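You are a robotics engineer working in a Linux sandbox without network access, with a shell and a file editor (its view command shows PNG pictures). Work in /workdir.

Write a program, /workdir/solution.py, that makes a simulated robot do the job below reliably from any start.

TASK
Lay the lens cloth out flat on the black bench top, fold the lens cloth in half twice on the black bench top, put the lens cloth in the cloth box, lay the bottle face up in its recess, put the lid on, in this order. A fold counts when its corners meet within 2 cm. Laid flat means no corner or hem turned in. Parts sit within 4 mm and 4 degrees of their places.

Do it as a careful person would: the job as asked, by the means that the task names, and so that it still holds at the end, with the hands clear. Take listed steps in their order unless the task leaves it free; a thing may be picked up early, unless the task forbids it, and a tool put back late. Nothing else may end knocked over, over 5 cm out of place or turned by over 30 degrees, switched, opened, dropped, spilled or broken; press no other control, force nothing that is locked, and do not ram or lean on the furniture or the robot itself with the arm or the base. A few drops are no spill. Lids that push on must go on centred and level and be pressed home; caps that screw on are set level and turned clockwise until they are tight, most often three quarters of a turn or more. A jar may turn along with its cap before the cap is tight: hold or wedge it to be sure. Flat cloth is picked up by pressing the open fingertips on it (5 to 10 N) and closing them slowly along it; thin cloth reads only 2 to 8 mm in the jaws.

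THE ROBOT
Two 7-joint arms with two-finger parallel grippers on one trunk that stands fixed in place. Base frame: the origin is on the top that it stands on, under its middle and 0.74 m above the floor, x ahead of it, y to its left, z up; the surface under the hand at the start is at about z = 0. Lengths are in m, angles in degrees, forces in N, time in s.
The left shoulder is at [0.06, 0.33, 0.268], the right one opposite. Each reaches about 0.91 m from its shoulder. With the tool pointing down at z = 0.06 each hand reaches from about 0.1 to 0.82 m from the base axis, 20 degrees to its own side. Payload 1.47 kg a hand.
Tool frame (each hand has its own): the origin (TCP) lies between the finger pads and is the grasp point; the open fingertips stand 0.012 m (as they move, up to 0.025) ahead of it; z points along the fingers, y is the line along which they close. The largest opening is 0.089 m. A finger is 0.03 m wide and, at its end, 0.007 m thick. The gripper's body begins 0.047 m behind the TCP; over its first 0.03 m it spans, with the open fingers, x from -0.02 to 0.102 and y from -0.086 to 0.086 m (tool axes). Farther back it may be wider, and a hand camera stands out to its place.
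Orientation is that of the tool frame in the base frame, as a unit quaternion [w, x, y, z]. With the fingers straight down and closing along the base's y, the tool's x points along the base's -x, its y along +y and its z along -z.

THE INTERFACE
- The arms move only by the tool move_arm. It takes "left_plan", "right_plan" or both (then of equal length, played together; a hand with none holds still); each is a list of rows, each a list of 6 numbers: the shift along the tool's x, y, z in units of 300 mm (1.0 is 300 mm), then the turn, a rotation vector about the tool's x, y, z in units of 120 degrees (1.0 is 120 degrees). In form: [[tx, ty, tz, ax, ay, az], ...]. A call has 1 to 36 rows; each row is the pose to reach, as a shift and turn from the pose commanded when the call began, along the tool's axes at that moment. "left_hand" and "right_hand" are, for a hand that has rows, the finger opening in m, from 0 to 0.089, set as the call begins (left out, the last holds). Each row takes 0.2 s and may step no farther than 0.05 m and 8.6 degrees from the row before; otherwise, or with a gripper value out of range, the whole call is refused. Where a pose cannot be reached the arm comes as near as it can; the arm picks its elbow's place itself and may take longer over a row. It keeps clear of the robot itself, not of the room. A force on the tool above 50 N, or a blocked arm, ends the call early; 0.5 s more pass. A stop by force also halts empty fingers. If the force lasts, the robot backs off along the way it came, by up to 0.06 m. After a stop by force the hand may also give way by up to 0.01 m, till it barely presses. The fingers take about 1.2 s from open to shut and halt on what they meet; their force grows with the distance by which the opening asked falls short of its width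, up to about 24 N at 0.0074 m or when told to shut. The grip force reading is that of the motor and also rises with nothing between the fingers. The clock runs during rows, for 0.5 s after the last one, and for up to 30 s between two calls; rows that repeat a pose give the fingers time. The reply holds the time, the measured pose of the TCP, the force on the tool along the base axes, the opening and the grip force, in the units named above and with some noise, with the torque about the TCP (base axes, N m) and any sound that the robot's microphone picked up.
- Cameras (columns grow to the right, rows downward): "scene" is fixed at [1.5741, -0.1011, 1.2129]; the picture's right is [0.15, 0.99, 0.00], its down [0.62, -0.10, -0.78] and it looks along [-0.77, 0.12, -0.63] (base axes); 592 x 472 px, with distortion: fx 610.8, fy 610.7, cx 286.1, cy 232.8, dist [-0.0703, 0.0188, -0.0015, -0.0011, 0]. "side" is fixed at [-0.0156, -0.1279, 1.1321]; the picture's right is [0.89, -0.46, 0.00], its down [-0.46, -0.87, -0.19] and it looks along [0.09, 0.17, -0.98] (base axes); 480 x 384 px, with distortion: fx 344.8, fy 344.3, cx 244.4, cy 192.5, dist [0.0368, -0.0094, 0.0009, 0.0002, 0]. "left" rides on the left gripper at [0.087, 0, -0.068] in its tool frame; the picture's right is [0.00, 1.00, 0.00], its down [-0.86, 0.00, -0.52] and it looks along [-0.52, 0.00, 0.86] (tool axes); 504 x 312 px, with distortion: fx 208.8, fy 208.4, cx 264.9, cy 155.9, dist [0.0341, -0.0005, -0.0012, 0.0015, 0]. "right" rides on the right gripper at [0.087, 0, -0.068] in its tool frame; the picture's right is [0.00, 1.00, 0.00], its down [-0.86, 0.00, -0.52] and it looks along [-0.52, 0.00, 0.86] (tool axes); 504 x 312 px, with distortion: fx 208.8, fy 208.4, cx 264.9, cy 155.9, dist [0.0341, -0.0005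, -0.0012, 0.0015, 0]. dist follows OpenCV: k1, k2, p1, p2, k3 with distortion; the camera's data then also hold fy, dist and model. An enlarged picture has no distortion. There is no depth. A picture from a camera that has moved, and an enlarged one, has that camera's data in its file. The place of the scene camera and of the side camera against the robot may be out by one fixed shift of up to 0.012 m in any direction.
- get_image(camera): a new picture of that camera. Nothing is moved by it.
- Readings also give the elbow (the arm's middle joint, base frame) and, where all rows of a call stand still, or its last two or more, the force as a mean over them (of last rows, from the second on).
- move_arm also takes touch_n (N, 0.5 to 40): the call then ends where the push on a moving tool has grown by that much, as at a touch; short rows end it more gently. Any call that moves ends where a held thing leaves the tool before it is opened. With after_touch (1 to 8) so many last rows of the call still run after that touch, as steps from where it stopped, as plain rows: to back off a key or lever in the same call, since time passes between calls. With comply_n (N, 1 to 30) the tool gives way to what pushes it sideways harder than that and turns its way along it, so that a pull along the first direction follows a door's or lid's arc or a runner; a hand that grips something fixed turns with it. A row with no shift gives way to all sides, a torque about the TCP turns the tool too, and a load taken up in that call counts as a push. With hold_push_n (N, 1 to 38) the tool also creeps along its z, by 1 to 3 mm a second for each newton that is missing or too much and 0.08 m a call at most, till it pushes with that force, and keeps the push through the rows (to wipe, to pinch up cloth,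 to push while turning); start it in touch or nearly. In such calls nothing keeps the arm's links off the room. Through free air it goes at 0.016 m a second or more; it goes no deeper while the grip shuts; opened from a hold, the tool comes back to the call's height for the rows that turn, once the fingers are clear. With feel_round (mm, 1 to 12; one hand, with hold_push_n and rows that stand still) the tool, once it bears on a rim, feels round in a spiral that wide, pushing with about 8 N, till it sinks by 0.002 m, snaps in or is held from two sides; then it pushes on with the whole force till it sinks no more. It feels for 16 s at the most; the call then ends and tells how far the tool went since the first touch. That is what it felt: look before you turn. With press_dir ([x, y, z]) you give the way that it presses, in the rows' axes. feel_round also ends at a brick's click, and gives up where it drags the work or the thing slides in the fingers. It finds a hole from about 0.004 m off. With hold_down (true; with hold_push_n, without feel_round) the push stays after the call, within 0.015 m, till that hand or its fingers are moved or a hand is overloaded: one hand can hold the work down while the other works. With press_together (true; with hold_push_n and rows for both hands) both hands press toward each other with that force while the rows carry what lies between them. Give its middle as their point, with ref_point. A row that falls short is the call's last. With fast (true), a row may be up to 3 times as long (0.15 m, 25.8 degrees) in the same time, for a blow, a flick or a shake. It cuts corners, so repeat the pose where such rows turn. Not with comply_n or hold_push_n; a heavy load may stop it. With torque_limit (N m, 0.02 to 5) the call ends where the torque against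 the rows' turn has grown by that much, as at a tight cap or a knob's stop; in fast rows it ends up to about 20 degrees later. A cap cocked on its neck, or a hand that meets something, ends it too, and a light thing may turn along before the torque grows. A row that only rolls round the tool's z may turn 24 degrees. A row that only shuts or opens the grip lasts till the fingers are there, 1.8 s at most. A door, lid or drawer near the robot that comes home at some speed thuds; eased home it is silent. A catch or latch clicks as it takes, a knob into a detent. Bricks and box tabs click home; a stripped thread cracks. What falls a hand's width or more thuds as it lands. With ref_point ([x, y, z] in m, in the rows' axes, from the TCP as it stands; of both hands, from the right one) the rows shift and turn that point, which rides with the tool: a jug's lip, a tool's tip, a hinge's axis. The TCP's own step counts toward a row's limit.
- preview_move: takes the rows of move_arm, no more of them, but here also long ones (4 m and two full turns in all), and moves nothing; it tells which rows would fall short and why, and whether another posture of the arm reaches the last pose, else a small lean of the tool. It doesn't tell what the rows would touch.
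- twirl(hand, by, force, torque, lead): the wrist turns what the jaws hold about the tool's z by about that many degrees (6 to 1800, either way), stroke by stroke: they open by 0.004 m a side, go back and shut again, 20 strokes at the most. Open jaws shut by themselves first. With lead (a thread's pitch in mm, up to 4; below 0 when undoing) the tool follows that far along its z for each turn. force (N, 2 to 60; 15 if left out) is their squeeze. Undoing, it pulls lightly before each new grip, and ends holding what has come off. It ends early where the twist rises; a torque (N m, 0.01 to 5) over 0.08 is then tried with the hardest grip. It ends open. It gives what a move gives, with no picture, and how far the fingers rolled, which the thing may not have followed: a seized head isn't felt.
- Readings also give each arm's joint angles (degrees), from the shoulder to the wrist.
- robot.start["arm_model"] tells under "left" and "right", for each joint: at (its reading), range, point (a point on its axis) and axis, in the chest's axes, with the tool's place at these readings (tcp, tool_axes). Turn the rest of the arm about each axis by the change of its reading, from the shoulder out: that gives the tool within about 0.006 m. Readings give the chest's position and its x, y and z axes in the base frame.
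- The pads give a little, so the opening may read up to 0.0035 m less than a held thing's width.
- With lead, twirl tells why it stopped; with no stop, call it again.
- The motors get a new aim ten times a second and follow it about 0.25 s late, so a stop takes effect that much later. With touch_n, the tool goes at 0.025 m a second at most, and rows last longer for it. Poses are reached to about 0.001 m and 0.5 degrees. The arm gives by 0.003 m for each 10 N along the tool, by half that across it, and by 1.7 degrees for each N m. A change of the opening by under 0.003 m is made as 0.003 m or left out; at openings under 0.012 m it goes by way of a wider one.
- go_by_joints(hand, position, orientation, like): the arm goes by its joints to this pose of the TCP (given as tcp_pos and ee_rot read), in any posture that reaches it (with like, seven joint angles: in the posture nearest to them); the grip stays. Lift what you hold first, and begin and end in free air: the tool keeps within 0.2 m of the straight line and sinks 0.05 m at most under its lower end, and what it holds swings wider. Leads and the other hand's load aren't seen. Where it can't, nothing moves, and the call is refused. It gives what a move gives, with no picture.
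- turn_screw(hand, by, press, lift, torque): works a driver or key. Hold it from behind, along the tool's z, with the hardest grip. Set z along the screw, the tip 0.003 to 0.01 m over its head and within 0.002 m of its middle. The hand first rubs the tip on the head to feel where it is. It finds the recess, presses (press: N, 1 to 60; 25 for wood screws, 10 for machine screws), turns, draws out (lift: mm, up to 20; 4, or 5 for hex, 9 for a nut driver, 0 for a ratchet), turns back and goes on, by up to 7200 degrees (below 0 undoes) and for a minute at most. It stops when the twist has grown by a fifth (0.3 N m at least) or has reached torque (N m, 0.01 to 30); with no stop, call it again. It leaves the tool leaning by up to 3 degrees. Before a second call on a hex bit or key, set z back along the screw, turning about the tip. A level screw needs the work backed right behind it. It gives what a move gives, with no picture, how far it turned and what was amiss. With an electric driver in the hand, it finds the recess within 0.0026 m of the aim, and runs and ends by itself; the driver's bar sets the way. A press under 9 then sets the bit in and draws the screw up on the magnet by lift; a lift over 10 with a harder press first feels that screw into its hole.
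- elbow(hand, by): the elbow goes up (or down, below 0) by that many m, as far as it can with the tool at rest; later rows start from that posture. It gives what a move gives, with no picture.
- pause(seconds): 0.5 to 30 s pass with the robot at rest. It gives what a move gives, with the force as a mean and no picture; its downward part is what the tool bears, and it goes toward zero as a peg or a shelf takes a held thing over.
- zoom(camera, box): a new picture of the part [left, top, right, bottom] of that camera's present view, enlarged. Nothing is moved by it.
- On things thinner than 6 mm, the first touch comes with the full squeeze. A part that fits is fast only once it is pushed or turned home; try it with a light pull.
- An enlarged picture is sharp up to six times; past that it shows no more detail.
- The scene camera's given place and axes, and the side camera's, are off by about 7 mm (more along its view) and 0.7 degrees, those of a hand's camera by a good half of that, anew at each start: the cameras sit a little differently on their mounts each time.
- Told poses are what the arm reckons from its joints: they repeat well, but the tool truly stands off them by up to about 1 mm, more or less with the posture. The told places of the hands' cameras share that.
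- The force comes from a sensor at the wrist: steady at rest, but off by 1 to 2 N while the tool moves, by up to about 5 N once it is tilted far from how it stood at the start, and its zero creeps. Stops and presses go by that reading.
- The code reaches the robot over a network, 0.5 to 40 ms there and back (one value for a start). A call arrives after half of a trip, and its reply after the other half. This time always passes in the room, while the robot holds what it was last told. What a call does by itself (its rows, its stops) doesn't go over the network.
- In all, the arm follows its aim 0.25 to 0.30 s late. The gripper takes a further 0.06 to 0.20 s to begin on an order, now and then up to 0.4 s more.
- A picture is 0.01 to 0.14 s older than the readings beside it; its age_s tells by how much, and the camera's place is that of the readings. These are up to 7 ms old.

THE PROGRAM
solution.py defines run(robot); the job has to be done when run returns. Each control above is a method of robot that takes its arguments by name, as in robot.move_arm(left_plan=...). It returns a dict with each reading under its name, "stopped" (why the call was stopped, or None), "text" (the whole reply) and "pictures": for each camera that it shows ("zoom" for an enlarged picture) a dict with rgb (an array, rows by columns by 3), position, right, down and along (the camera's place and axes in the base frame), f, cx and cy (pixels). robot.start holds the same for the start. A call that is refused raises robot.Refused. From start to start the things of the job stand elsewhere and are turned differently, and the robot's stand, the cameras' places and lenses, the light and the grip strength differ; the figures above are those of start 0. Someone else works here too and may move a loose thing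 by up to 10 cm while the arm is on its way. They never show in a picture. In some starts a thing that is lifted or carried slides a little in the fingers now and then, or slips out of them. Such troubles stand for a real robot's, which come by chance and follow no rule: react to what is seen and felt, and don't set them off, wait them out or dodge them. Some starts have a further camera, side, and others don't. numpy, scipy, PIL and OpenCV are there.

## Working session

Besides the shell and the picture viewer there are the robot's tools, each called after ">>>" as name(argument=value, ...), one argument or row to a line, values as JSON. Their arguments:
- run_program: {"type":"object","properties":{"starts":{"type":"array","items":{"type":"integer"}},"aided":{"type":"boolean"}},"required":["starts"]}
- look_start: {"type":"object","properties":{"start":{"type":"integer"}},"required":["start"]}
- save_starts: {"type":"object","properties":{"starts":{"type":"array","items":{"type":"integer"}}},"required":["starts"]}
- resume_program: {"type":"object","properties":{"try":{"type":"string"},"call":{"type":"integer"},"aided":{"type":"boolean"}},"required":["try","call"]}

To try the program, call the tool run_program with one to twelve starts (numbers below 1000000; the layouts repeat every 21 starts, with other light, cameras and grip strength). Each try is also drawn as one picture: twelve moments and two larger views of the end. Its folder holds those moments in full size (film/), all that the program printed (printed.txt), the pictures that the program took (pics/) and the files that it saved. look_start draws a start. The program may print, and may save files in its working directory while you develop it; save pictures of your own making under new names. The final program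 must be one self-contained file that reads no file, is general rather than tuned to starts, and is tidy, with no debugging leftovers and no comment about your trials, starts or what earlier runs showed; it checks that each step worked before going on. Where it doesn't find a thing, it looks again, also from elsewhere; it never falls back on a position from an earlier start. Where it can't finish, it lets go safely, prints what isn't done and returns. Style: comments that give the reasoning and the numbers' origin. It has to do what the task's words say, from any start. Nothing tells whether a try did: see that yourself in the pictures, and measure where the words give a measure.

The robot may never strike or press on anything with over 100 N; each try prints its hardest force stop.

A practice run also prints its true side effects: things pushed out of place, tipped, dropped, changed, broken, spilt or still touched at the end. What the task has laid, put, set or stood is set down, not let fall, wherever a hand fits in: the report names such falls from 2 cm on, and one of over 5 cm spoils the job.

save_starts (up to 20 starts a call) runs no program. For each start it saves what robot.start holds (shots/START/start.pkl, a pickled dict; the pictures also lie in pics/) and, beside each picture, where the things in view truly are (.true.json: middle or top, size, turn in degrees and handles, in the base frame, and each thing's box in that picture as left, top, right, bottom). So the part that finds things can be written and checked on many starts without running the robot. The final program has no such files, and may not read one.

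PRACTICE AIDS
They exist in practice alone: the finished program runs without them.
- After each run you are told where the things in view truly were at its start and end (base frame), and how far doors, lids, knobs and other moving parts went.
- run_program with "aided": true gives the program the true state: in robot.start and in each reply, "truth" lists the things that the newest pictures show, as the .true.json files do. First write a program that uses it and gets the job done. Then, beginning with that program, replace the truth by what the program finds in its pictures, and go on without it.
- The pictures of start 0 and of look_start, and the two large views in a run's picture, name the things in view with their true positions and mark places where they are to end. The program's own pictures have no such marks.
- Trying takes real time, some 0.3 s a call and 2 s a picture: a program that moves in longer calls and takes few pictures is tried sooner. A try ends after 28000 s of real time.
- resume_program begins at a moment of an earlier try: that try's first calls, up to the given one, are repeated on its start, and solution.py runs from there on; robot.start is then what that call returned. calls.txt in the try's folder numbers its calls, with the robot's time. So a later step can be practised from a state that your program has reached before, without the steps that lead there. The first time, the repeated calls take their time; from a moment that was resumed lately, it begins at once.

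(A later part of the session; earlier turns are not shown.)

```bash
cd /workdir && ls && wc -l src/*.py && cat mk.sh && cat src/10_geometry.py src/20_arm.py
```

```text
dev
log.txt
mk.sh
pics
runs
shots
solution.py
src
src_v1
start0
tmp
  122 src/10_geometry.py
  395 src/20_arm.py
  321 src/30_sight.py
   77 src/40_cloth.py
  219 src/50_rigid.py
  524 src/60_job.py
  220 src/70_fold.py
   14 src/80_run.py
 1892 total
#!/bin/bash
cat src/*.py > solution.py
[ -n "$1" ] && cat dev/devlog.py $1 >> solution.py
if [ -n "$2" ]; then python3 - >> solution.py <<P
import pickle,numpy as np
e,c,t=pickle.load(open('runs/$2/err.pkl','rb'))
f=lambda d:{k:np.array(v).tolist() for k,v in d.items()}
print('STATE=',(f(e),f(c),[np.array(x).tolist() for x in t]))
P
fi
python3 -c "import ast;ast.parse(open('solution.py').read())"
import copy
from collections import Counter, namedtuple
from contextlib import contextmanager, suppress
from itertools import islice, permutations, product

import cv2
import numpy as np
from scipy.ndimage import gaussian_filter1d, minimum_filter1d
from scipy.optimize import least_squares
from scipy.spatial.transform import Rotation as Rot

HANDS = ("left", "right")
SIDE = {"left": 1, "right": -1}
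TIPS_DOWN = 0.026  # how far the ends of the shut fingers stand ahead of the TCP


class Trouble(Exception):
    """A step did not go as meant; the caller looks again and starts it anew."""


class Barred(Trouble):
    """An arm cannot go that way; it has touched nothing."""


class Slip(Trouble):
    """A held thing has left the fingers."""


# ----------------------------------------------------------------- geometry
def unit(v):
    v = np.asarray(v, float)
    return v / max(np.linalg.norm(v), 1e-12)


def dist(a, b):
    return float(np.linalg.norm(np.subtract(a, b)))


def towards(deg):
    return np.array([np.cos(np.radians(deg)), np.sin(np.radians(deg))])


def bearing(v):
    return float(np.degrees(np.arctan2(v[1], v[0])))


def wrap(deg, period=360):
    return (deg + period / 2) % period - period / 2


def left_of(v):
    return np.array([-v[1], v[0]])


def other(hand):
    return "left" if hand == "right" else "right"


def pose(xy, z, yaw=0.0, lean=(0.0, 0.0)):
    """A hand pose [x, y, z, yaw, lean x, lean y]. The fingers point down, the camera
    (tool +x) stands out towards yaw, and the wrist leans by |lean| degrees along lean.
    Unlike quaternions these numbers can be blended without crossing the wrist's stop."""
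    return np.array([xy[0], xy[1], z, yaw, lean[0], lean[1]], float)


def tilts(leans):
    """The rotation that makes an upright hand lean so; for one lean or an array of them."""
    return Rot.from_rotvec(leans @ np.array([[0, 1, 0], [-1, 0, 0]]), degrees=True)


def rotation(q):
    return tilts(q[4:]) * Rot.from_euler("xz", [180, q[3]], degrees=True)


def pose_of(position, rot):
    up = -rot.apply([0, 0, 1])
    lean = unit(up[:2]) * np.degrees(np.arctan2(np.hypot(up[0], up[1]), up[2]))
    upright = tilts(-lean) * rot
    return np.r_[position, bearing(upright.apply([1, 0, 0])), lean]


def tip_pose(xy, z, yaw, lean=(0.0, 0.0)):
    """The pose that puts the ends of the shut fingers there."""
    q = pose(xy, z, yaw, lean)
    q[:3] -= rotation(q).apply([0, 0, TIPS_DOWN])
    return q


def raised(q, z):
    return np.r_[q[:2], z, q[3:]]


def shifted(q, by):
    return np.r_[q[:2] + by, q[2:]]


def moved(q, old, new):
    """The pose q, taken along with a thing from one frame (x, y, yaw) to another."""
    turn = new[2] - old[2]
    spin = np.c_[towards(turn), towards(turn + 90)]
    return np.r_[new[:2] + spin @ (q[:2] - old[:2]), q[2], q[3] + turn, spin @ q[4:]]


def outside(points, frame, length, width, rounding=0.0):
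    """How far points lie outside a rectangle with that frame (x, y, yaw); below 0 inside."""
    local = np.abs((points - frame[:2]) @ np.c_[towards(frame[2]), towards(frame[2] + 90)])
    over = local - np.array([length, width]) / 2 + rounding
    return np.linalg.norm(np.maximum(over, 0), axis=1) + np.minimum(over.max(axis=1), 0) - rounding


def corners_of(frame, length, width):
    along, across = towards(frame[2]) * length / 2, towards(frame[2] + 90) * width / 2
    return frame[:2] + np.array([along + across, -along + across, -along - across, along - across])


def apart(frame, size, other_frame, other_size):
    """How far the edge of one rectangle stays outside another."""
    ring = corners_of(frame, *size[:2])
    edge = np.vstack([np.linspace(ring[i - 1], ring[i], 15) for i in range(4)])
    return outside(edge, other_frame, *other_size[:2]).min()


# --------------------------------------------------------------------- arms
# The wall stands right behind the bench, whose back edge is at x = -0.18; the robot's
# pole stands on the origin.
WALL_X = -0.17
BENCH_FRONT = 0.515
POLE_RADIUS = 0.04
ARM_GAP = 0.012
# The hand as balls (x, y, z, radius in the tool frame): fingers, linkage, body, wrist, camera.
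HAND_BALLS = np.array([[0, 0, 0, .03], [0, .04, -.055, .035], [0, -.04, -.055, .035],
                       [0, 0, -.10, .058], [0, 0, -.17, .048], [0, 0, -.247, .052],
                       [.087, 0, -.068, .028]])
CAMERA = np.array([0.087, 0, -0.068])  # the hand camera in the tool frame, and its right, down, along
CAMERA_AXES = np.array([[0, 1, 0], [-0.857, 0, -0.516], [-0.516, 0, 0.857]])
# How far the upper arm may lean back, in degrees. The first that clears the wall is used.
BACK_LIMITS = (28, 20, 40, 12, 4)
LEANS = np.array([(x, y) for x in range(-42, 43, 3) for y in range(-42, 43, 3) if np.hypot(x, y) <= 42], float)
PARK = {h: pose((0.42, 0.45 * SIDE[h]), 0.26) for h in HANDS}


def touch_height(q, opening):
    """The TCP's height at which the lowest corner of a fingertip meets the bench."""
    corners = [[x, y * (opening / 2 + 0.005), 0.026] for x in (-0.012, 0.012) for y in (-1, 1)]
    return -rotation(q).apply(corners)[:, 2].min()


def gap_between(a, b):
    """The least gap between two sets of balls."""
    return (np.linalg.norm(a[:, None, :3] - b[None, :, :3], axis=2) - a[:, None, 3] - b[None, :, 3]).min()


class Arm:
    """One arm's kinematics. The controller keeps the arms neither off the wall nor safely
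    off each other, so every move is played through on this model first."""

    def __init__(self, hand, model, chest):
        self.hand = hand
        self.at = np.array(model["at"])
        self.limits = np.array(model["range"])
        self.points = np.array(model["point"]) + chest
        self.axes = np.array([unit(a) for a in model["axis"]])
        self.tcp = np.array(model["tcp"]) + chest
        self.tool = np.array(model["tool_axes"]).T
        self.shoulder = self.points[0]
        self.upper = dist(self.points[3], self.points[1])
        self.fore = dist(self.points[4], self.points[3])
        self.hand_length = (self.tcp - self.points[5]) @ self.tool[:, 2]
        self.wrist_offset = dist(self.tcp - self.hand_length * self.tool[:, 2], self.points[5])
        # the elbow joint sits beside the upper arm's axis, by this angle
        self.elbow_skew = np.degrees(np.arctan2(dist(self.points[3], self.points[2]),
                                                dist(self.points[2], self.points[1])))

    def forward(self, joints):
        turns = Rot.from_rotvec(self.axes * np.radians(joints - self.at)[:, None]).as_matrix()
        rot, shift, points, axes = np.eye(3), np.zeros(3), [], []
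        for point, axis, turn in zip(self.points, self.axes, turns):
            points.append(rot @ point + shift)
            axes.append(rot @ axis)
            shift = shift + rot @ (point - turn @ point)
            rot = rot @ turn
        return rot @ self.tcp + shift, rot @ self.tool, np.array(points), np.array(axes)

    def follow(self, joints, q):
        """The joints after a short step to q: the controller takes the least joint motion."""
        goal = rotation(q).as_matrix()
        for _ in range(3):
            tcp, rot, points, axes = self.forward(joints)
            miss = np.r_[q[:3] - tcp, Rot.from_matrix(goal @ rot.T).as_rotvec()]
            jac = np.vstack([np.cross(axes, tcp - points).T, axes.T])
            joints = joints + np.degrees(jac.T @ np.linalg.solve(jac @ jac.T + 1e-5 * np.eye(6), miss))
        return joints

    def posture(self, q):
        """The joints for q with the elbow up and the wrist unwound."""
        joints = np.array([-SIDE[self.hand] * self.heading(q), -10, 0, 115, 0, 70, 0])
        tcp, rot = self.forward(joints)[:2]
        start, goal = pose_of(tcp, Rot.from_matrix(rot)), np.r_[q[:3], self.yaw_near(q, q[3]), q[4:]]
        start[3] = self.yaw_near(start, start[3])
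        for t in np.linspace(0.2, 1, 5):
            joints = self.follow(joints, start + (goal - start) * t)
        return joints

    def balls(self, joints):
        """Column, upper arm, elbow housings, forearm and hand, as balls."""
        tcp, rot, points, axes = self.forward(joints)
        top, elbow, wrist = points[2], points[3], points[4]
        arm = ([np.r_[self.shoulder - [0, 0, z], .07] for z in (0, .08, .16, .24)]
               + [np.r_[self.shoulder + (top - self.shoulder) * t, .06] for t in (.33, .67, 1)]
               + [np.r_[elbow + side * axes[3], .055] for side in (-.06, .06)]
               + [np.r_[elbow + (wrist - elbow) * t, .06] for t in (.2, .4, .6, .8, 1)])
        return np.vstack([arm, np.c_[tcp + HAND_BALLS[:, :3] @ rot.T, HAND_BALLS[:, 3]]])

    def room(self, joints):
        """The arm's gap to the wall and the pole, the hand's to the arm's own column, and the
        wrist's and the camera's to the bench."""
        balls = self.balls(joints)
        gaps = np.minimum(balls[:, 0] - WALL_X, np.hypot(balls[:, 0], balls[:, 1]) - POLE_RADIUS) - balls[:, 3]
        above = np.hypot(np.maximum(balls[-3:, 0] - BENCH_FRONT, 0), np.maximum(balls[-3:, 2], 0)) - balls[-3:, 3]
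        return min(gaps.min(), gap_between(balls[:4], balls[-len(HAND_BALLS):]), above.min())

    def heading(self, xy):
        return bearing(np.asarray(xy)[:2] - self.shoulder[:2])

    def radius(self, xy):
        return dist(np.asarray(xy)[:2], self.shoulder[:2])

    def yaw_near(self, xy, yaw, period=360):
        """The wrist is at mid-range with the camera pointing away from the shoulder."""
        return self.heading(xy) + wrap(yaw - self.heading(xy), period)

    def strain(self, tcp, leans, back_limit=BACK_LIMITS[0]):
        """How far the arm is from an easy posture with each of these leans (0: easy): it must
        be neither stretched, nor folded shut (the elbow's stop is at a span of 0.134), nor
        lean far back, unless it faces sideways, where the wall is not behind it."""
        up = tilts(leans).apply([0, 0, 1])
        flange = tcp + self.hand_length * up - self.shoulder
        out = flange * [1, 1, 0]
        across = out - np.sum(up * out, axis=1)[:, None] * up
        wrist = flange - self.wrist_offset * across / np.linalg.norm(across, axis=1)[:, None]
        span = np.linalg.norm(wrist, axis=1)
        ahead = np.sum(wrist * out, axis=1) / np.linalg.norm(out, axis=1)
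        opening = np.arccos(np.clip((self.upper ** 2 + span ** 2 - self.fore ** 2) / (2 * self.upper * span), -1, 1))
        back = np.degrees(np.arctan2(wrist[:, 2], ahead) + opening) - 90 + self.elbow_skew
        back -= 0.5 * np.maximum(np.abs(np.degrees(np.arctan2(out[:, 1], out[:, 0]))) - 40, 0)
        return (np.maximum(span - (self.upper + self.fore - 0.022), 0) + np.maximum(0.146 - span, 0)
                + np.maximum(back - back_limit, 0) * 0.005)

    def eased(self, q, back_limit=BACK_LIMITS[0]):
        """q with the least further lean, to or from the shoulder, that makes it an easy pose."""
        extra = np.array(sorted(np.arange(-50, 50.5, 0.5), key=abs))
        leans = q[4:] + extra[:, None] * towards(self.heading(q))
        return np.r_[q[:4], leans[np.argmin(self.strain(q[:3], leans, back_limit))]]


class Arms:
    """Checked motion of both arms."""

    def __init__(self, robot):
        self.robot = robot
        self.now = robot.start
        chest = np.array(robot.start["chest position"])
        self.arm = {h: Arm(h, robot.start["arm_model"][h], chest) for h in HANDS}
        self.things = {}  # {thing: frame} of what the hands must keep clear of
        self.shut = dict.fromkeys(HANDS, False)
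        self.rehearsing = False

    def can(self, action, *args):
        """Whether all moves of that action are free. It is played on the model alone."""
        before = self.now, self.rehearsing
        self.rehearsing = True
        try:
            action(*args)
            return True
        except Trouble:
            return False
        finally:
            self.now, self.rehearsing = before

    @contextmanager
    def working_on(self, *things):
        """Lets the hands come close to these things."""
        frames = {thing: self.things.pop(thing) for thing in things}
        try:
            yield frames
        finally:
            self.things.update(frames)

    def _imagine(self, joints):
        self.now = dict(self.now)
        for h, angles in joints.items():
            tcp, rot = self.arm[h].forward(angles)[:2]
            self.now.update({h + "_tcp_pos": tcp, h + "_joint angles": angles,
                             h + "_ee_rot": np.roll(Rot.from_matrix(rot).as_quat(), 1)})

    def frame(self, hand):
        w, x, y, z = self.now[hand + "_ee_rot"]
        return np.array(self.now[hand + "_tcp_pos"]), Rot.from_quat([x, y, z, w])

    def at(self, hand):
        q = pose_of(*self.frame(hand))
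        q[3] = self.arm[hand].yaw_near(q, q[3])
        return q

    def joints(self, hand):
        return np.array(self.now[hand + "_joint angles"], float)

    def opening(self, hand):
        return self.now[hand + "_gripper_width"]

    def _rows(self, ways, step, turn, back_limit):
        """Poses, one per row, along the straight ways of one or both hands, in step."""
        fine = {h: [self.at(h)] for h in ways}
        for leg in zip(*ways.values()):
            goals = {h: np.r_[q[:3], self.arm[h].yaw_near(q, q[3]), q[4:]] for h, q in zip(ways, leg)}
            starts = {h: fine[h][-1] for h in ways}
            count = max(max(dist(goals[h][:3], starts[h][:3]) / step, dist(goals[h][3:], starts[h][3:]) / turn)
                        for h in ways)
            count = max(1, int(np.ceil(count)))
            for h in ways:
                fine[h] += [starts[h] + (goals[h] - starts[h]) * (i + 1) / count for i in range(count)]
        if back_limit is None:
            return {h: fine[h][1:] for h in ways}
        fine = {h: fine[h][:1] + [self.arm[h].eased(q, back_limit) for q in fine[h][1:]] for h in ways}
        rows = {h: [] for h in ways}
        for i in range(1, len(next(iter(fine.values())))):
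            parts = max(1, int(np.ceil(max(dist(fine[h][i][3:], fine[h][i - 1][3:]) for h in ways) / turn - 1e-6)))
            for h in ways:
                rows[h] += [fine[h][i - 1] + (fine[h][i] - fine[h][i - 1]) * (k + 1) / parts for k in range(parts)]
        return rows

    def gap(self, joints):
        """The gap between the arms with these joints; an arm that is not named stays as it is."""
        return gap_between(*(self.arm[h].balls(joints[h] if h in joints else self.joints(h)) for h in HANDS))

    def room(self, hand, joints):
        """The arm's gap to all that stands about."""
        balls = self.arm[hand].balls(joints)[-len(HAND_BALLS):]
        gaps = [np.hypot(np.maximum(outside(balls[:, :2], frame, *thing.size[:2]), 0),
                         np.maximum(balls[:, 2] - thing.size[2], 0)) - balls[:, 3] for thing, frame in self.things.items()]
        return np.r_[(self.arm[hand].room(joints), *gaps)].min()

    def _objection(self, course):
        """What speaks against this course ({hand: joints} for each moment), or None. A move out
        of a tight place is fine as long as it makes nothing worse."""
        slack = 0 if self.rehearsing else 1  # a rehearsal is stricter, since the arms follow the model only roughly
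        least_gap = min(ARM_GAP + 0.004 * (1 - slack), self.gap({}) - 0.002)
        least_room = {h: min(0.004 * (1 - slack), self.room(h, self.joints(h)) - 0.003) for h in HANDS}
        for joints in course:
            for h, angles in joints.items():
                arm = self.arm[h]
                if (angles < arm.limits[:, 0] - 3 * slack).any() or (angles > arm.limits[:, 1] + 3 * slack).any():
                    return f"the {h} arm cannot reach that way"
                if self.room(h, angles) < least_room[h]:
                    return f"the {h} arm has no room that way"
            if self.gap(joints) < least_gap:
                return "the arms would meet"
        return None

    def _course(self, rows):
        joints = {h: self.joints(h) for h in rows}
        for row in zip(*rows.values()):
            joints = {h: self.arm[h].follow(joints[h], q) for h, q in zip(rows, row)}
            yield joints

    def _play(self, rows, options, patience=2):
        plans = {}
        for h in rows:
            origin, rot = self.frame(h)
            plans[h + "_plan"] = [[*(rot.inv().apply(q[:3] - origin) / 0.3),
                                   *((rot.inv() * rotation(q)).as_rotvec(degrees=True) / 120)] for q in rows[h]]
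        try:
            self.now = self.robot.move_arm(**plans, **options)
        except self.robot.Refused as refusal:
            raise Barred(str(refusal)) from None
        stopped = self.now["stopped"]
        if stopped and "held thing" in stopped:
            if self.shut["left" if "left hand" in stopped else "right"] or not patience:
                raise Slip(stopped)
            # Open fingers that spring back from the bench are taken for a loss: the move goes on.
            misses = [np.abs(np.array(rows[h]) - self.at(h)) @ [1, 1, 1, .005, .005, .005] for h in rows]
            return self._play({h: r[np.argmin(sum(misses)):] for h, r in rows.items()}, options, patience - 1)
        if stopped and "as much as was asked" not in stopped:
            raise Trouble(stopped)
        if not stopped and "out of reach" in self.now["text"]:
            for h in rows:
                if dist(self.at(h)[:3], rows[h][-1][:3]) > 0.008:
                    raise Barred(f"the {h} hand fell short of its goal")
        return bool(stopped)

    def move(self, ways, grip=None, step=0.045, fast=False, exact=False, rest=0, **options):
        """Moves the hands through their waypoints ({hand: pose or list of poses}).
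        exact: no lean is added to spare the arm. rest: so many further rows stand still at the
        end. Returns whether a touch that was asked for ended the move."""
        ways = {h: np.atleast_2d(way) for h, way in ways.items()}
        # a row may step 0.05 m and 8.6 degrees, a fast row three times that
        step, turn = (0.10, 20) if fast else (step, 7.5)
        for back_limit in (None,) if exact else BACK_LIMITS:
            rows = self._rows(ways, step, turn, back_limit)
            course = list(self._course(rows))
            objection = self._objection(course)
            if objection is None:
                break
        else:
            raise Barred(objection)
        if self.rehearsing:
            self._imagine(course[-1])
            return False
        rows = {h: r + r[-1:] * rest for h, r in rows.items()}
        if fast:
            options["fast"] = True
        if grip is not None:
            options.update({h + "_hand": grip for h in ways})
            self.shut.update(dict.fromkeys(ways, grip == 0))
        for first in range(0, len(next(iter(rows.values()))), 36):
            if self._play({h: r[first:first + 36] for h, r in rows.items()}, options):
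                return True
        return False

    def grip(self, hands, opening, **options):
        self.move({h: self.at(h) for h in hands}, grip=opening, exact=True, **options)

    def rise(self, hands, z, **options):
        if any(self.at(h)[2] < z - 0.003 for h in hands):
            self.move({h: raised(self.at(h), max(z, self.at(h)[2])) for h in hands}, **options)

    def hop(self, hand, q):
        """Takes a free hand to q by its joints. That swings it round its shoulder, and undoes the
        drift of elbow and wrist that straight moves bring. If the direct way is barred, it goes by
        way of a pose farther out."""
        self.rise([hand], 0.10, fast=True)
        arm, goal = self.arm[hand], self.arm[hand].posture(q)
        detours = [pose(arm.shoulder[:2] + 0.36 * towards(heading), z, heading)
                   for heading in sorted((-65, -35, 0, 35, 65), key=lambda h: abs(h - arm.heading(q))) for z in (0.16, 0.3)]
        objection, refusals = None, 0
        for way in [[]] + [[detour] for detour in detours]:
            stops = [self.joints(hand)] + [arm.posture(via) for via in way] + [goal]
            course = np.vstack([np.linspace(a, b, 2 + int(np.abs(b - a).max() / 8))[1:] for a, b in zip(stops, stops[1:])])
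            if min(arm.forward(joints)[0][2] for joints in course) < min(q[2], 0.10) - 0.015:
                continue
            objection = self._objection({hand: joints} for joints in course)
            if objection is None:
                objection = self._by_joints(hand, way + [q], stops[1:])
                if objection is None:
                    return
                refusals += 1
                if refusals == 2:
                    break
        raise Barred(objection or f"the {hand} hand would sweep the bench")

    def _by_joints(self, hand, way, postures):
        """Returns the controller's objection, if it has one."""
        if self.rehearsing:
            return self._imagine({hand: postures[-1]})
        for q, joints in zip(way, postures):
            x, y, z, w = rotation(q).as_quat()
            try:
                self.now = self.robot.go_by_joints(hand=hand, position=list(q[:3]), orientation=[w, x, y, z], like=list(joints))
            except self.robot.Refused as refusal:
                return str(refusal)
            if self.now["stopped"]:
                raise Trouble(self.now["stopped"])
        return None

    def elbow_up(self, hand):
        """Where the upper arm has drifted back towards the wall, brings it upright with the hand at rest."""
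        _, tilt, twist = self.joints(hand)[:3]
        if tilt > -20 or abs(twist) < 10:
            return
        if abs(twist) > 80:
            raise Trouble(f"the {hand} elbow would go round the wrong way")
        if self.rehearsing:
            self._imagine({hand: self.arm[hand].posture(self.at(hand))})
        else:
            self.now = self.robot.elbow(hand=hand, by=0.1)

    def park(self, *hands):
        for hand in hands:
            if dist(self.at(hand)[:3], PARK[hand][:3]) > 0.02:
                self.hop(hand, PARK[hand])

    def suits(self, hand, q, margin=0.008):
        """Whether that pose is easy for the arm and leaves it room."""
        arm = self.arm[hand]
        if arm.strain(q[:3], q[None, 4:])[0] > 0 or abs(wrap(q[3] - arm.heading(q))) > 150:
            return False
        joints = arm.posture(q)
        return self.room(hand, joints) > margin and self.gap({hand: joints}) > ARM_GAP + margin

    def _cheapest(self, hand, poses, costs):
        easy = np.flatnonzero(self.arm[hand].strain(poses[:, :3], poses[:, 4:]) == 0)
        for i in easy[np.argsort(costs[easy])][:300]:
            if self.suits(hand, poses[i]):
                return poses[i]
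        raise Barred(f"the {hand} hand has no room at {np.round(poses[:, :2].mean(axis=0), 2)}")

    def grasp_pose(self, hand, xy, yaw):
        """A pose with the fingertips on the bench at xy. If the hand has to lean, it does so mainly
        about the line of closing, so that both fingertips stay at one height."""
        poses = np.array([tip_pose(xy, -0.003, self.arm[hand].yaw_near(xy, yaw), lean) for lean in LEANS])
        return self._cheapest(hand, poses, np.hypot(LEANS @ towards(yaw), 4 * LEANS @ towards(yaw + 90)))

    def view_pose(self, hand, xy, height, yaws):
        """A pose whose camera, at that height, looks steeply down at xy. The fingers fill the
        picture's lower part, so xy is put 9 degrees above its middle: 22 off the tool's axis."""
        poses, costs = [], []
        leans = LEANS[(LEANS % 6 == 0).all(axis=1)]
        for rank, yaw in enumerate(yaws):
            rots = tilts(leans) * rotation(pose(xy, 0, yaw))
            rays = rots.apply([-np.sin(np.radians(22)), 0, np.cos(np.radians(22))])
            tcps = np.r_[xy, 0] + rays * height / rays[:, 2:] - rots.apply(CAMERA)
            slant = np.degrees(np.arccos(-rays[:, 2]))
            poses.append(np.c_[tcps, np.full(len(leans), yaw), leans][slant < 55])
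            costs.append((slant + 0.7 * np.linalg.norm(leans, axis=1) + 4 * rank)[slant < 55])
        return self._cheapest(hand, np.vstack(poses), np.concatenate(costs))
```

```bash
cd /workdir && cat src/30_sight.py
```

```text
# -------------------------------------------------------------------- sight
# The colour tests compare channels with each other, so they hold in any light.
def is_yellow(r, g, b):
    return (np.minimum(r, g) - b > 0.3 * np.maximum(r, g) + 6) & (g > 0.68 * r) & (g < 1.25 * r)


def is_blue(r, g, b):
    return (b - r > 0.24 * b + 5) & (b > 1.02 * g) & (g > r)


def is_green(r, g, b):
    return (g - r > 0.14 * g + 6) & (g > 1.03 * b)


class View:
    """An undistorted picture and the place it was taken from."""

    def __init__(self, picture, cast=1.0):
        self.rgb = cv2.GaussianBlur((picture["rgb"] / cast).astype(np.float32), (0, 0), 0.8)
        self.position = np.array(picture["position"])
        self.axes = np.array([picture["right"], picture["down"], picture["along"]])
        self.f, self.middle = picture["f"], np.array([picture["cx"], picture["cy"]])
        # where a thing's outline is not its own: along the frame, and at the fingers
        self.blind = np.ones(self.rgb.shape[:2], np.uint8)
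        self.blind[3:-3, 3:-3] = 0

    def remounted(self, error):
        """This view with the camera shifted and turned (m, rad, along its own axes)."""
        view = copy.copy(self)
        view.position = self.position + error[:3] @ self.axes
        view.axes = Rot.from_rotvec(error[3:]).as_matrix().T @ self.axes
        return view

    def pixels(self, points):
        rays = (np.asarray(points) - self.position) @ self.axes.T
        return self.middle + self.f * rays[..., :2] / np.maximum(rays[..., 2:], 1e-3)

    def on_plane(self, pixels, z):
        rays = np.c_[(pixels - self.middle) / self.f, np.ones(len(pixels))] @ self.axes
        return self.position[:2] + rays[:, :2] * (z - self.position[2]) / np.minimum(rays[:, 2:], -0.05)

    def colours(self, pixels):
        pixels = pixels.astype(np.float32)
        return cv2.remap(self.rgb, pixels[..., 0], pixels[..., 1], cv2.INTER_LINEAR, borderMode=cv2.BORDER_REPLICATE)

    def sample(self, frame, along, across, z):
        """The colours, as (r, g, b), on a grid of points given in a thing's frame."""
        u, v = np.meshgrid(along, across, indexing="ij")
        xy = frame[:2] + u[..., None] * towards(frame[2]) + v[..., None] * towards(frame[2] + 90)
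        return np.moveaxis(self.colours(self.pixels(np.dstack([xy, np.full(u.shape, z)]))), 2, 0)

    def patches(self, colour, z, least):
        """The patches of that colour with at least that area at the height z, largest first, as
        (area, outline in pixels, which of these pixels are truly the patch's edge)."""
        mask = colour(*np.moveaxis(self.rgb, 2, 0)).astype(np.uint8)
        found = []
        for contour in cv2.findContours(mask, cv2.RETR_EXTERNAL, cv2.CHAIN_APPROX_NONE)[0]:
            edge = contour[:, 0]
            area = cv2.contourArea(self.on_plane(edge, z).astype(np.float32))
            if area >= least and len(edge) >= 12:
                found.append((area, self._sharpened(edge), self.blind[edge[:, 1], edge[:, 0]] == 0))
        return sorted(found, key=lambda patch: -patch[0])

    def _sharpened(self, edge):
        """Moves each pixel of an outline across it, to where the colour changes fastest."""
        normals = (np.roll(edge, -3, axis=0) - np.roll(edge, 3, axis=0))[:, ::-1] * [1, -1]
        normals = normals / np.maximum(np.linalg.norm(normals, axis=1, keepdims=True), 1)
        steps = np.arange(-3, 3.1, 0.5)
        profiles = self.colours(edge[:, None] + steps[:, None] * normals[:, None])
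        weights = np.sum(np.diff(profiles, axis=1) ** 2, axis=2) ** 2 + 1e-6
        return edge + normals * (weights @ (steps[1:] - 0.25) / weights.sum(axis=1))[:, None]


Sight = namedtuple("Sight", "frame lift edge")
FEW_PIXELS = 70  # across a patch that is too small to be measured


class Thing:
    """A rigid thing. It is found by a coloured part that is an upright rectangular block.
    A frame is (x, y, yaw), with yaw along the length."""
    name = colour = length = width = bottom = top = None
    size = None      # length, width and height of the whole thing
    rounding = 0.0
    seat = (0.0, 0, 0.0)
    close_up = 0.35  # the camera's height for a measurement

    def misses(self, view, edge, frame, lift=0.0):
        """By how much the rays through these edge pixels miss the block's outline."""
        return np.min([outside(view.on_plane(edge, z + lift), frame, self.length, self.width, self.rounding)
                       for z in np.linspace(self.bottom, self.top, 3)], axis=0)

    def _fit(self, view, edge, lift):
        """Fits x, y, yaw and lift; the lift shows in how large the block looks, if it fills enough pixels."""
        held = 0.04 if np.ptp(edge, axis=0).max() > FEW_PIXELS else 2.0
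        middle, _, yaw = cv2.minAreaRect(view.on_plane(edge, self.top + lift).astype(np.float32))
        bounds = [-np.inf] * 3 + [-0.025], [np.inf] * 3 + [0.085]
        fits = []
        for turn in (0, 90):
            x = np.r_[middle, yaw + turn, lift]
            for scale in (0.05 * self.width, 0.015 * self.width):
                fit = least_squares(lambda x: np.r_[self.misses(view, edge, x[:3], x[3]), held * (x[3] - lift)], x,
                                    loss="cauchy", f_scale=scale, x_scale=[0.001, 0.001, 0.5, 0.002], bounds=bounds)
                x = fit.x
            fits.append(fit)
        return min(fits, key=lambda f: f.cost)

    def spot(self, view, lift=0.0):
        """A sight of the thing, or None if the view does not show it. It is expected to stand
        that much above the bench."""
        full = self.length * self.width
        for area, edge, true in view.patches(self.colour, self.top + lift, 0.35 * full):
            # a block's outline is convex: dents in it come from glare, or from things in front
            hull = cv2.convexHull(edge.astype(np.float32))
            true = true & [cv2.pointPolygonTest(hull, tuple(pixel), True) < 3 for pixel in edge]
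            if area < 2 * full and true.mean() > 0.3:
                edge = edge[true][::1 + true.sum() // 300]
                fit = self._fit(view, edge, lift)
                if np.mean(np.abs(fit.fun) < 0.04 * self.width + 0.002) > 0.65:
                    frame = self.recognise(view, fit.x[:3], fit.x[3])
                    if frame is not None:
                        return Sight(frame, fit.x[3], edge)
        return None

    def glimpse(self, view):
        """Where in a wide view the thing may be, as (frame, lift). A patch of its colour that is too
        small to be told is worth a closer look as well."""
        seen = self.spot(view)
        if seen is not None:
            return seen[:2]
        full = self.length * self.width
        for area, edge, _ in view.patches(self.colour, self.top, 0.25 * full):
            middle = view.on_plane(edge, self.top).mean(axis=0)
            if area < 2.5 * full and np.ptp(edge, axis=0).max() < FEW_PIXELS and WALL_X < middle[0] < BENCH_FRONT:
                return np.r_[middle, 0], 0.0
        return None, 0.0

    def recognise(self, view, block, lift):
        """The thing's frame, given its block's, or None if that block is something else."""
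        raise NotImplementedError


# The kit's sizes are as measured on it.
class Box(Thing):
    """Its yaw points from the bottle's end, which holds dark foam, to the cloth's end."""
    name, colour = "box", staticmethod(is_blue)
    length, width, bottom, top, rounding = 0.28, 0.21, 0.0, 0.05, 0.005
    size = (0.28, 0.21, 0.05)

    def recognise(self, view, block, lift):
        for frame in (block, block + [0, 0, 180]):
            r, g, b = view.sample(frame, np.linspace(-0.11, -0.08, 5), [-0.08, -0.07, 0.07, 0.08], 0.02)
            if np.mean(~is_blue(r, g, b) & ~is_yellow(r, g, b)) > 0.5:
                return np.r_[frame[:2], wrap(frame[2])]
        return None


class Lid(Thing):
    """A plate on a low lip, with a dark knob in its middle."""
    name, colour = "lid", staticmethod(is_blue)
    length, width, bottom, top = 0.284, 0.214, 0.008, 0.012
    size = (0.284, 0.214, 0.012)
    # It is held by the knob: that is so thick, the fingertips stay so high, and the hand may be so turned.
    thickness, tips_at, turns = 0.034, 0.015, (0, 90, 180, 270)
    # Its seat: so far along the box, so turned against it, and so high (the box's height less the lip).
    seat = (0.0, 0, 0.042)
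    seated_within = 0.002  # with one side of its lip on the box's rim it stands 4 mm high
    spare_in_box = 0.02

    def recognise(self, view, block, lift):
        knob = is_blue(*view.sample(block, [-0.004, 0.004], [-0.004, 0.004], 0.034 + lift))
        plate = is_blue(*view.sample(block, [-0.1, -0.08, 0.08, 0.1], [-0.07, 0.07], self.top + lift))
        return block if knob.mean() < 0.5 and plate.mean() > 0.7 else None


class Bottle(Thing):
    """Found by its green label. Its yaw points to the cap."""
    name, colour = "bottle", staticmethod(is_green)
    length, width, bottom, top = 0.050, 0.022, 0.028, 0.028
    size = (0.108, 0.034, 0.028)
    thickness, tips_at, turns = 0.034, 0.008, (0, 180)
    seat = (-0.100, 90, 0.004)
    seated_within = 0.004  # with one end on the foam it stands 7 mm high
    spare_in_box = 0.007   # the box's walls leave the fingers no more
    close_up = 0.24
    label_offset = 0.016  # from the label's middle to the bottle's

    def recognise(self, view, block, lift):
        z = self.top + lift
        rim = view.sample(block, [-0.031, 0.031], [-0.006, 0.006], z)
        if np.median(rim[0]) < 1.3 * view.sample(block, [-0.022, 0.022], [-0.009, 0.009], z)[0].mean():
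            return None  # no white body round it

        def cap_ahead(frame):
            # The label reads towards the cap, and its lower line is the longer one. Also the
            # cap is darker than the bench.
            ends = np.r_[np.linspace(-0.02, -0.013, 8), np.linspace(0.013, 0.02, 8)]
            line = view.sample(frame, ends, np.linspace(-0.006, -0.002, 5), z)[0].mean()
            cap = view.sample(frame, np.linspace(0.048, 0.064, 5), np.linspace(-0.008, 0.008, 5), 0.02 + lift).mean()
            return np.log(line + 1) - 0.3 * np.log(cap + 1)

        frame = max((block, block + [0, 0, 180]), key=cap_ahead)
        return np.r_[frame[:2] + self.label_offset * towards(frame[2]), wrap(frame[2])]


BOX, LID, BOTTLE = Box(), Lid(), Bottle()
COMPARTMENT = 0.038  # how far along the box the middle of the cloth's compartment lies
# Where the hands look when they search; each view shows some 0.3 m round its place.
SEARCH = {"left": [(0.3, 0.36), (0.3, 0.05), (0.25, 0.58), (0.15, 0.1)],
          "right": [(0.3, -0.36), (0.17, -0.13), (0.17, -0.54), (0.35, 0.0)]}


class Eyes:
    """Takes pictures with the hands' cameras and corrects for how these truly sit."""

    def __init__(self, arms):
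        self.arms = arms
        self.lens = {h: arms.robot.get_image(camera=h)["pictures"][h] for h in HANDS}
        self.cast = {h: self._cast(self.lens[h]["rgb"]) for h in HANDS}
        self.error = {h: np.zeros(6) for h in HANDS}

    @staticmethod
    def _cast(rgb):
        """The camera's colour cast, from the bench top, which is the commonest dark grey."""
        pixels = rgb.reshape(-1, 3).astype(float)
        light = pixels.max(axis=1)
        grey = np.median(pixels[(light > 35) & (light < 130) & (np.ptp(pixels, axis=1) < 0.25 * light)], axis=0)
        return grey / grey.mean() * [1.015, 1, 0.985]  # the bench itself is slightly bluish

    def snap(self, hand, point=None, radius=None):
        """A picture, enlarged to the ball of that radius round the point if one is given."""
        lens = self.lens[hand]
        size = np.array(lens["rgb"].shape[1::-1])
        tcp, rot = self.arms.frame(hand)
        box = np.r_[0, 0, size]
        if point is not None:
            ray = CAMERA_AXES @ (rot.inv().apply(point - tcp) - CAMERA)
            middle = np.clip([lens["cx"], lens["cy"]] + lens["f"] * ray[:2] / ray[2], 0, size)
            half = max(lens["f"] * radius / ray[2], 20)
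            box = np.r_[np.maximum(middle - half, 0), np.minimum(middle + half, size)]
        picture = self.arms.robot.zoom(camera=hand, box=[int(v) for v in box])["pictures"]["zoom"]
        view = View(picture, self.cast[hand]).remounted(self.error[hand])
        gap = self.arms.opening(hand) / 2
        tip = 0.028 - 0.28 * gap  # the fingers draw back as they open
        for side in (-1, 1):
            corners = [[x, side * (gap + y), z] for x in (-0.019, 0.019)
                       for y, z in ((-0.004, tip), (0.012, tip), (-0.004, -0.04), (0.04, -0.04))]
            hull = cv2.convexHull(view.pixels(tcp + rot.apply(corners)).astype(np.int32))
            cv2.fillConvexPoly(view.blind, hull, 1)
        return view

    def look(self, hand, xy, height, radius, *yaws):
        """Brings the hand's camera over xy, with one of these yaws if any are given, and takes a picture."""
        arms = self.arms
        yaws = yaws or arms.arm[hand].heading(xy) + np.array([0, -45, 45, -90, 90])

        def approach(higher):
            q = arms.view_pose(hand, xy, height + higher, yaws)
            if dist(arms.at(hand), q) > 0.01:
                arms.hop(hand, q)

        for higher in (0, 0.07, 0.14, 0.21):
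            with suppress(Barred):  # the controller may object where the model does not
                if arms.can(approach, higher):
                    approach(higher)
                    break
        else:
            approach(0)
        if arms.opening(hand) < 0.085:
            arms.grip([hand], 0.089)
        return None if arms.rehearsing else self.snap(hand, np.r_[xy, 0], radius)

    def find(self, hand, thing, guess=None, lift=0.0):
        """A sight of the thing from close by. Where it is not at the guess, the hand looks over
        its part of the bench from several places."""
        for place in [None] + SEARCH[hand]:
            try:
                if place is not None:
                    guess, lift = thing.glimpse(self.look(hand, np.array(place), 0.42, 0.3))
                for _ in range(3 if guess is not None else 0):
                    # Turned sideways the hand can look straight down, so that the box does not show under its lid.
                    yaws = self.arms.arm[hand].heading(guess) + np.array([-90, 90]) if lift > 0.03 else []
                    seen = thing.spot(self.look(hand, guess[:2], thing.close_up + lift, 0.55 * thing.length + 0.06, *yaws), lift)
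                    if seen is None:
                        break
                    if dist(seen.frame[:2], guess[:2]) < 0.03:
                        return seen
                    guess, lift = seen[:2]
            except Trouble as trouble:
                print(f"looking for the {thing.name}: {trouble}")
        raise Trouble(f"the {thing.name} is not to be seen")

    def calibrate(self, hand, thing, frame):
        """Each camera sits some 4 mm and half a degree off its told place. A thing of known size,
        seen from three sides, shows by how much: only the true mount makes the views agree."""
        heading = np.clip(self.arms.arm[hand].heading(frame), -30, 30)
        self.error[hand] = np.zeros(6)
        sights = []
        for turn, height in ((-75, 0.35), (0, 0.30), (75, 0.35)):
            view = self.look(hand, frame[:2], height, 0.21, heading + turn)
            seen = thing.spot(view)
            if seen is None:
                raise Trouble(f"the {thing.name} was not seen from all sides")
            sights.append((view, seen.edge))

        def misses(x):
            return np.concatenate([thing.misses(view.remounted(x[:6]), edge, x[6:]) for view, edge in sights])

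        def costs(x, scale):
            # stray pixels saturate; all edges together count as 30 readings good to 0.5 mm
            edges = scale * np.arctan(misses(x) / scale)
            return np.r_[edges / 0.0005 * np.sqrt(30 / len(edges)), x[:3] / [0.004, 0.004, 0.008], x[3:6] / np.radians(0.4)]

        x = np.r_[np.zeros(6), frame]
        for scale in (0.015, 0.004, 0.001):
            x = least_squares(costs, x, args=(scale,), x_scale=[.001] * 3 + [.003] * 3 + [.001, .001, .5]).x
        if np.mean(np.abs(misses(x)) < 0.002) < 0.8:
            raise Trouble(f"the views of the {thing.name} disagree")
        self.error[hand] = x[:6]
        return x[6:]
```

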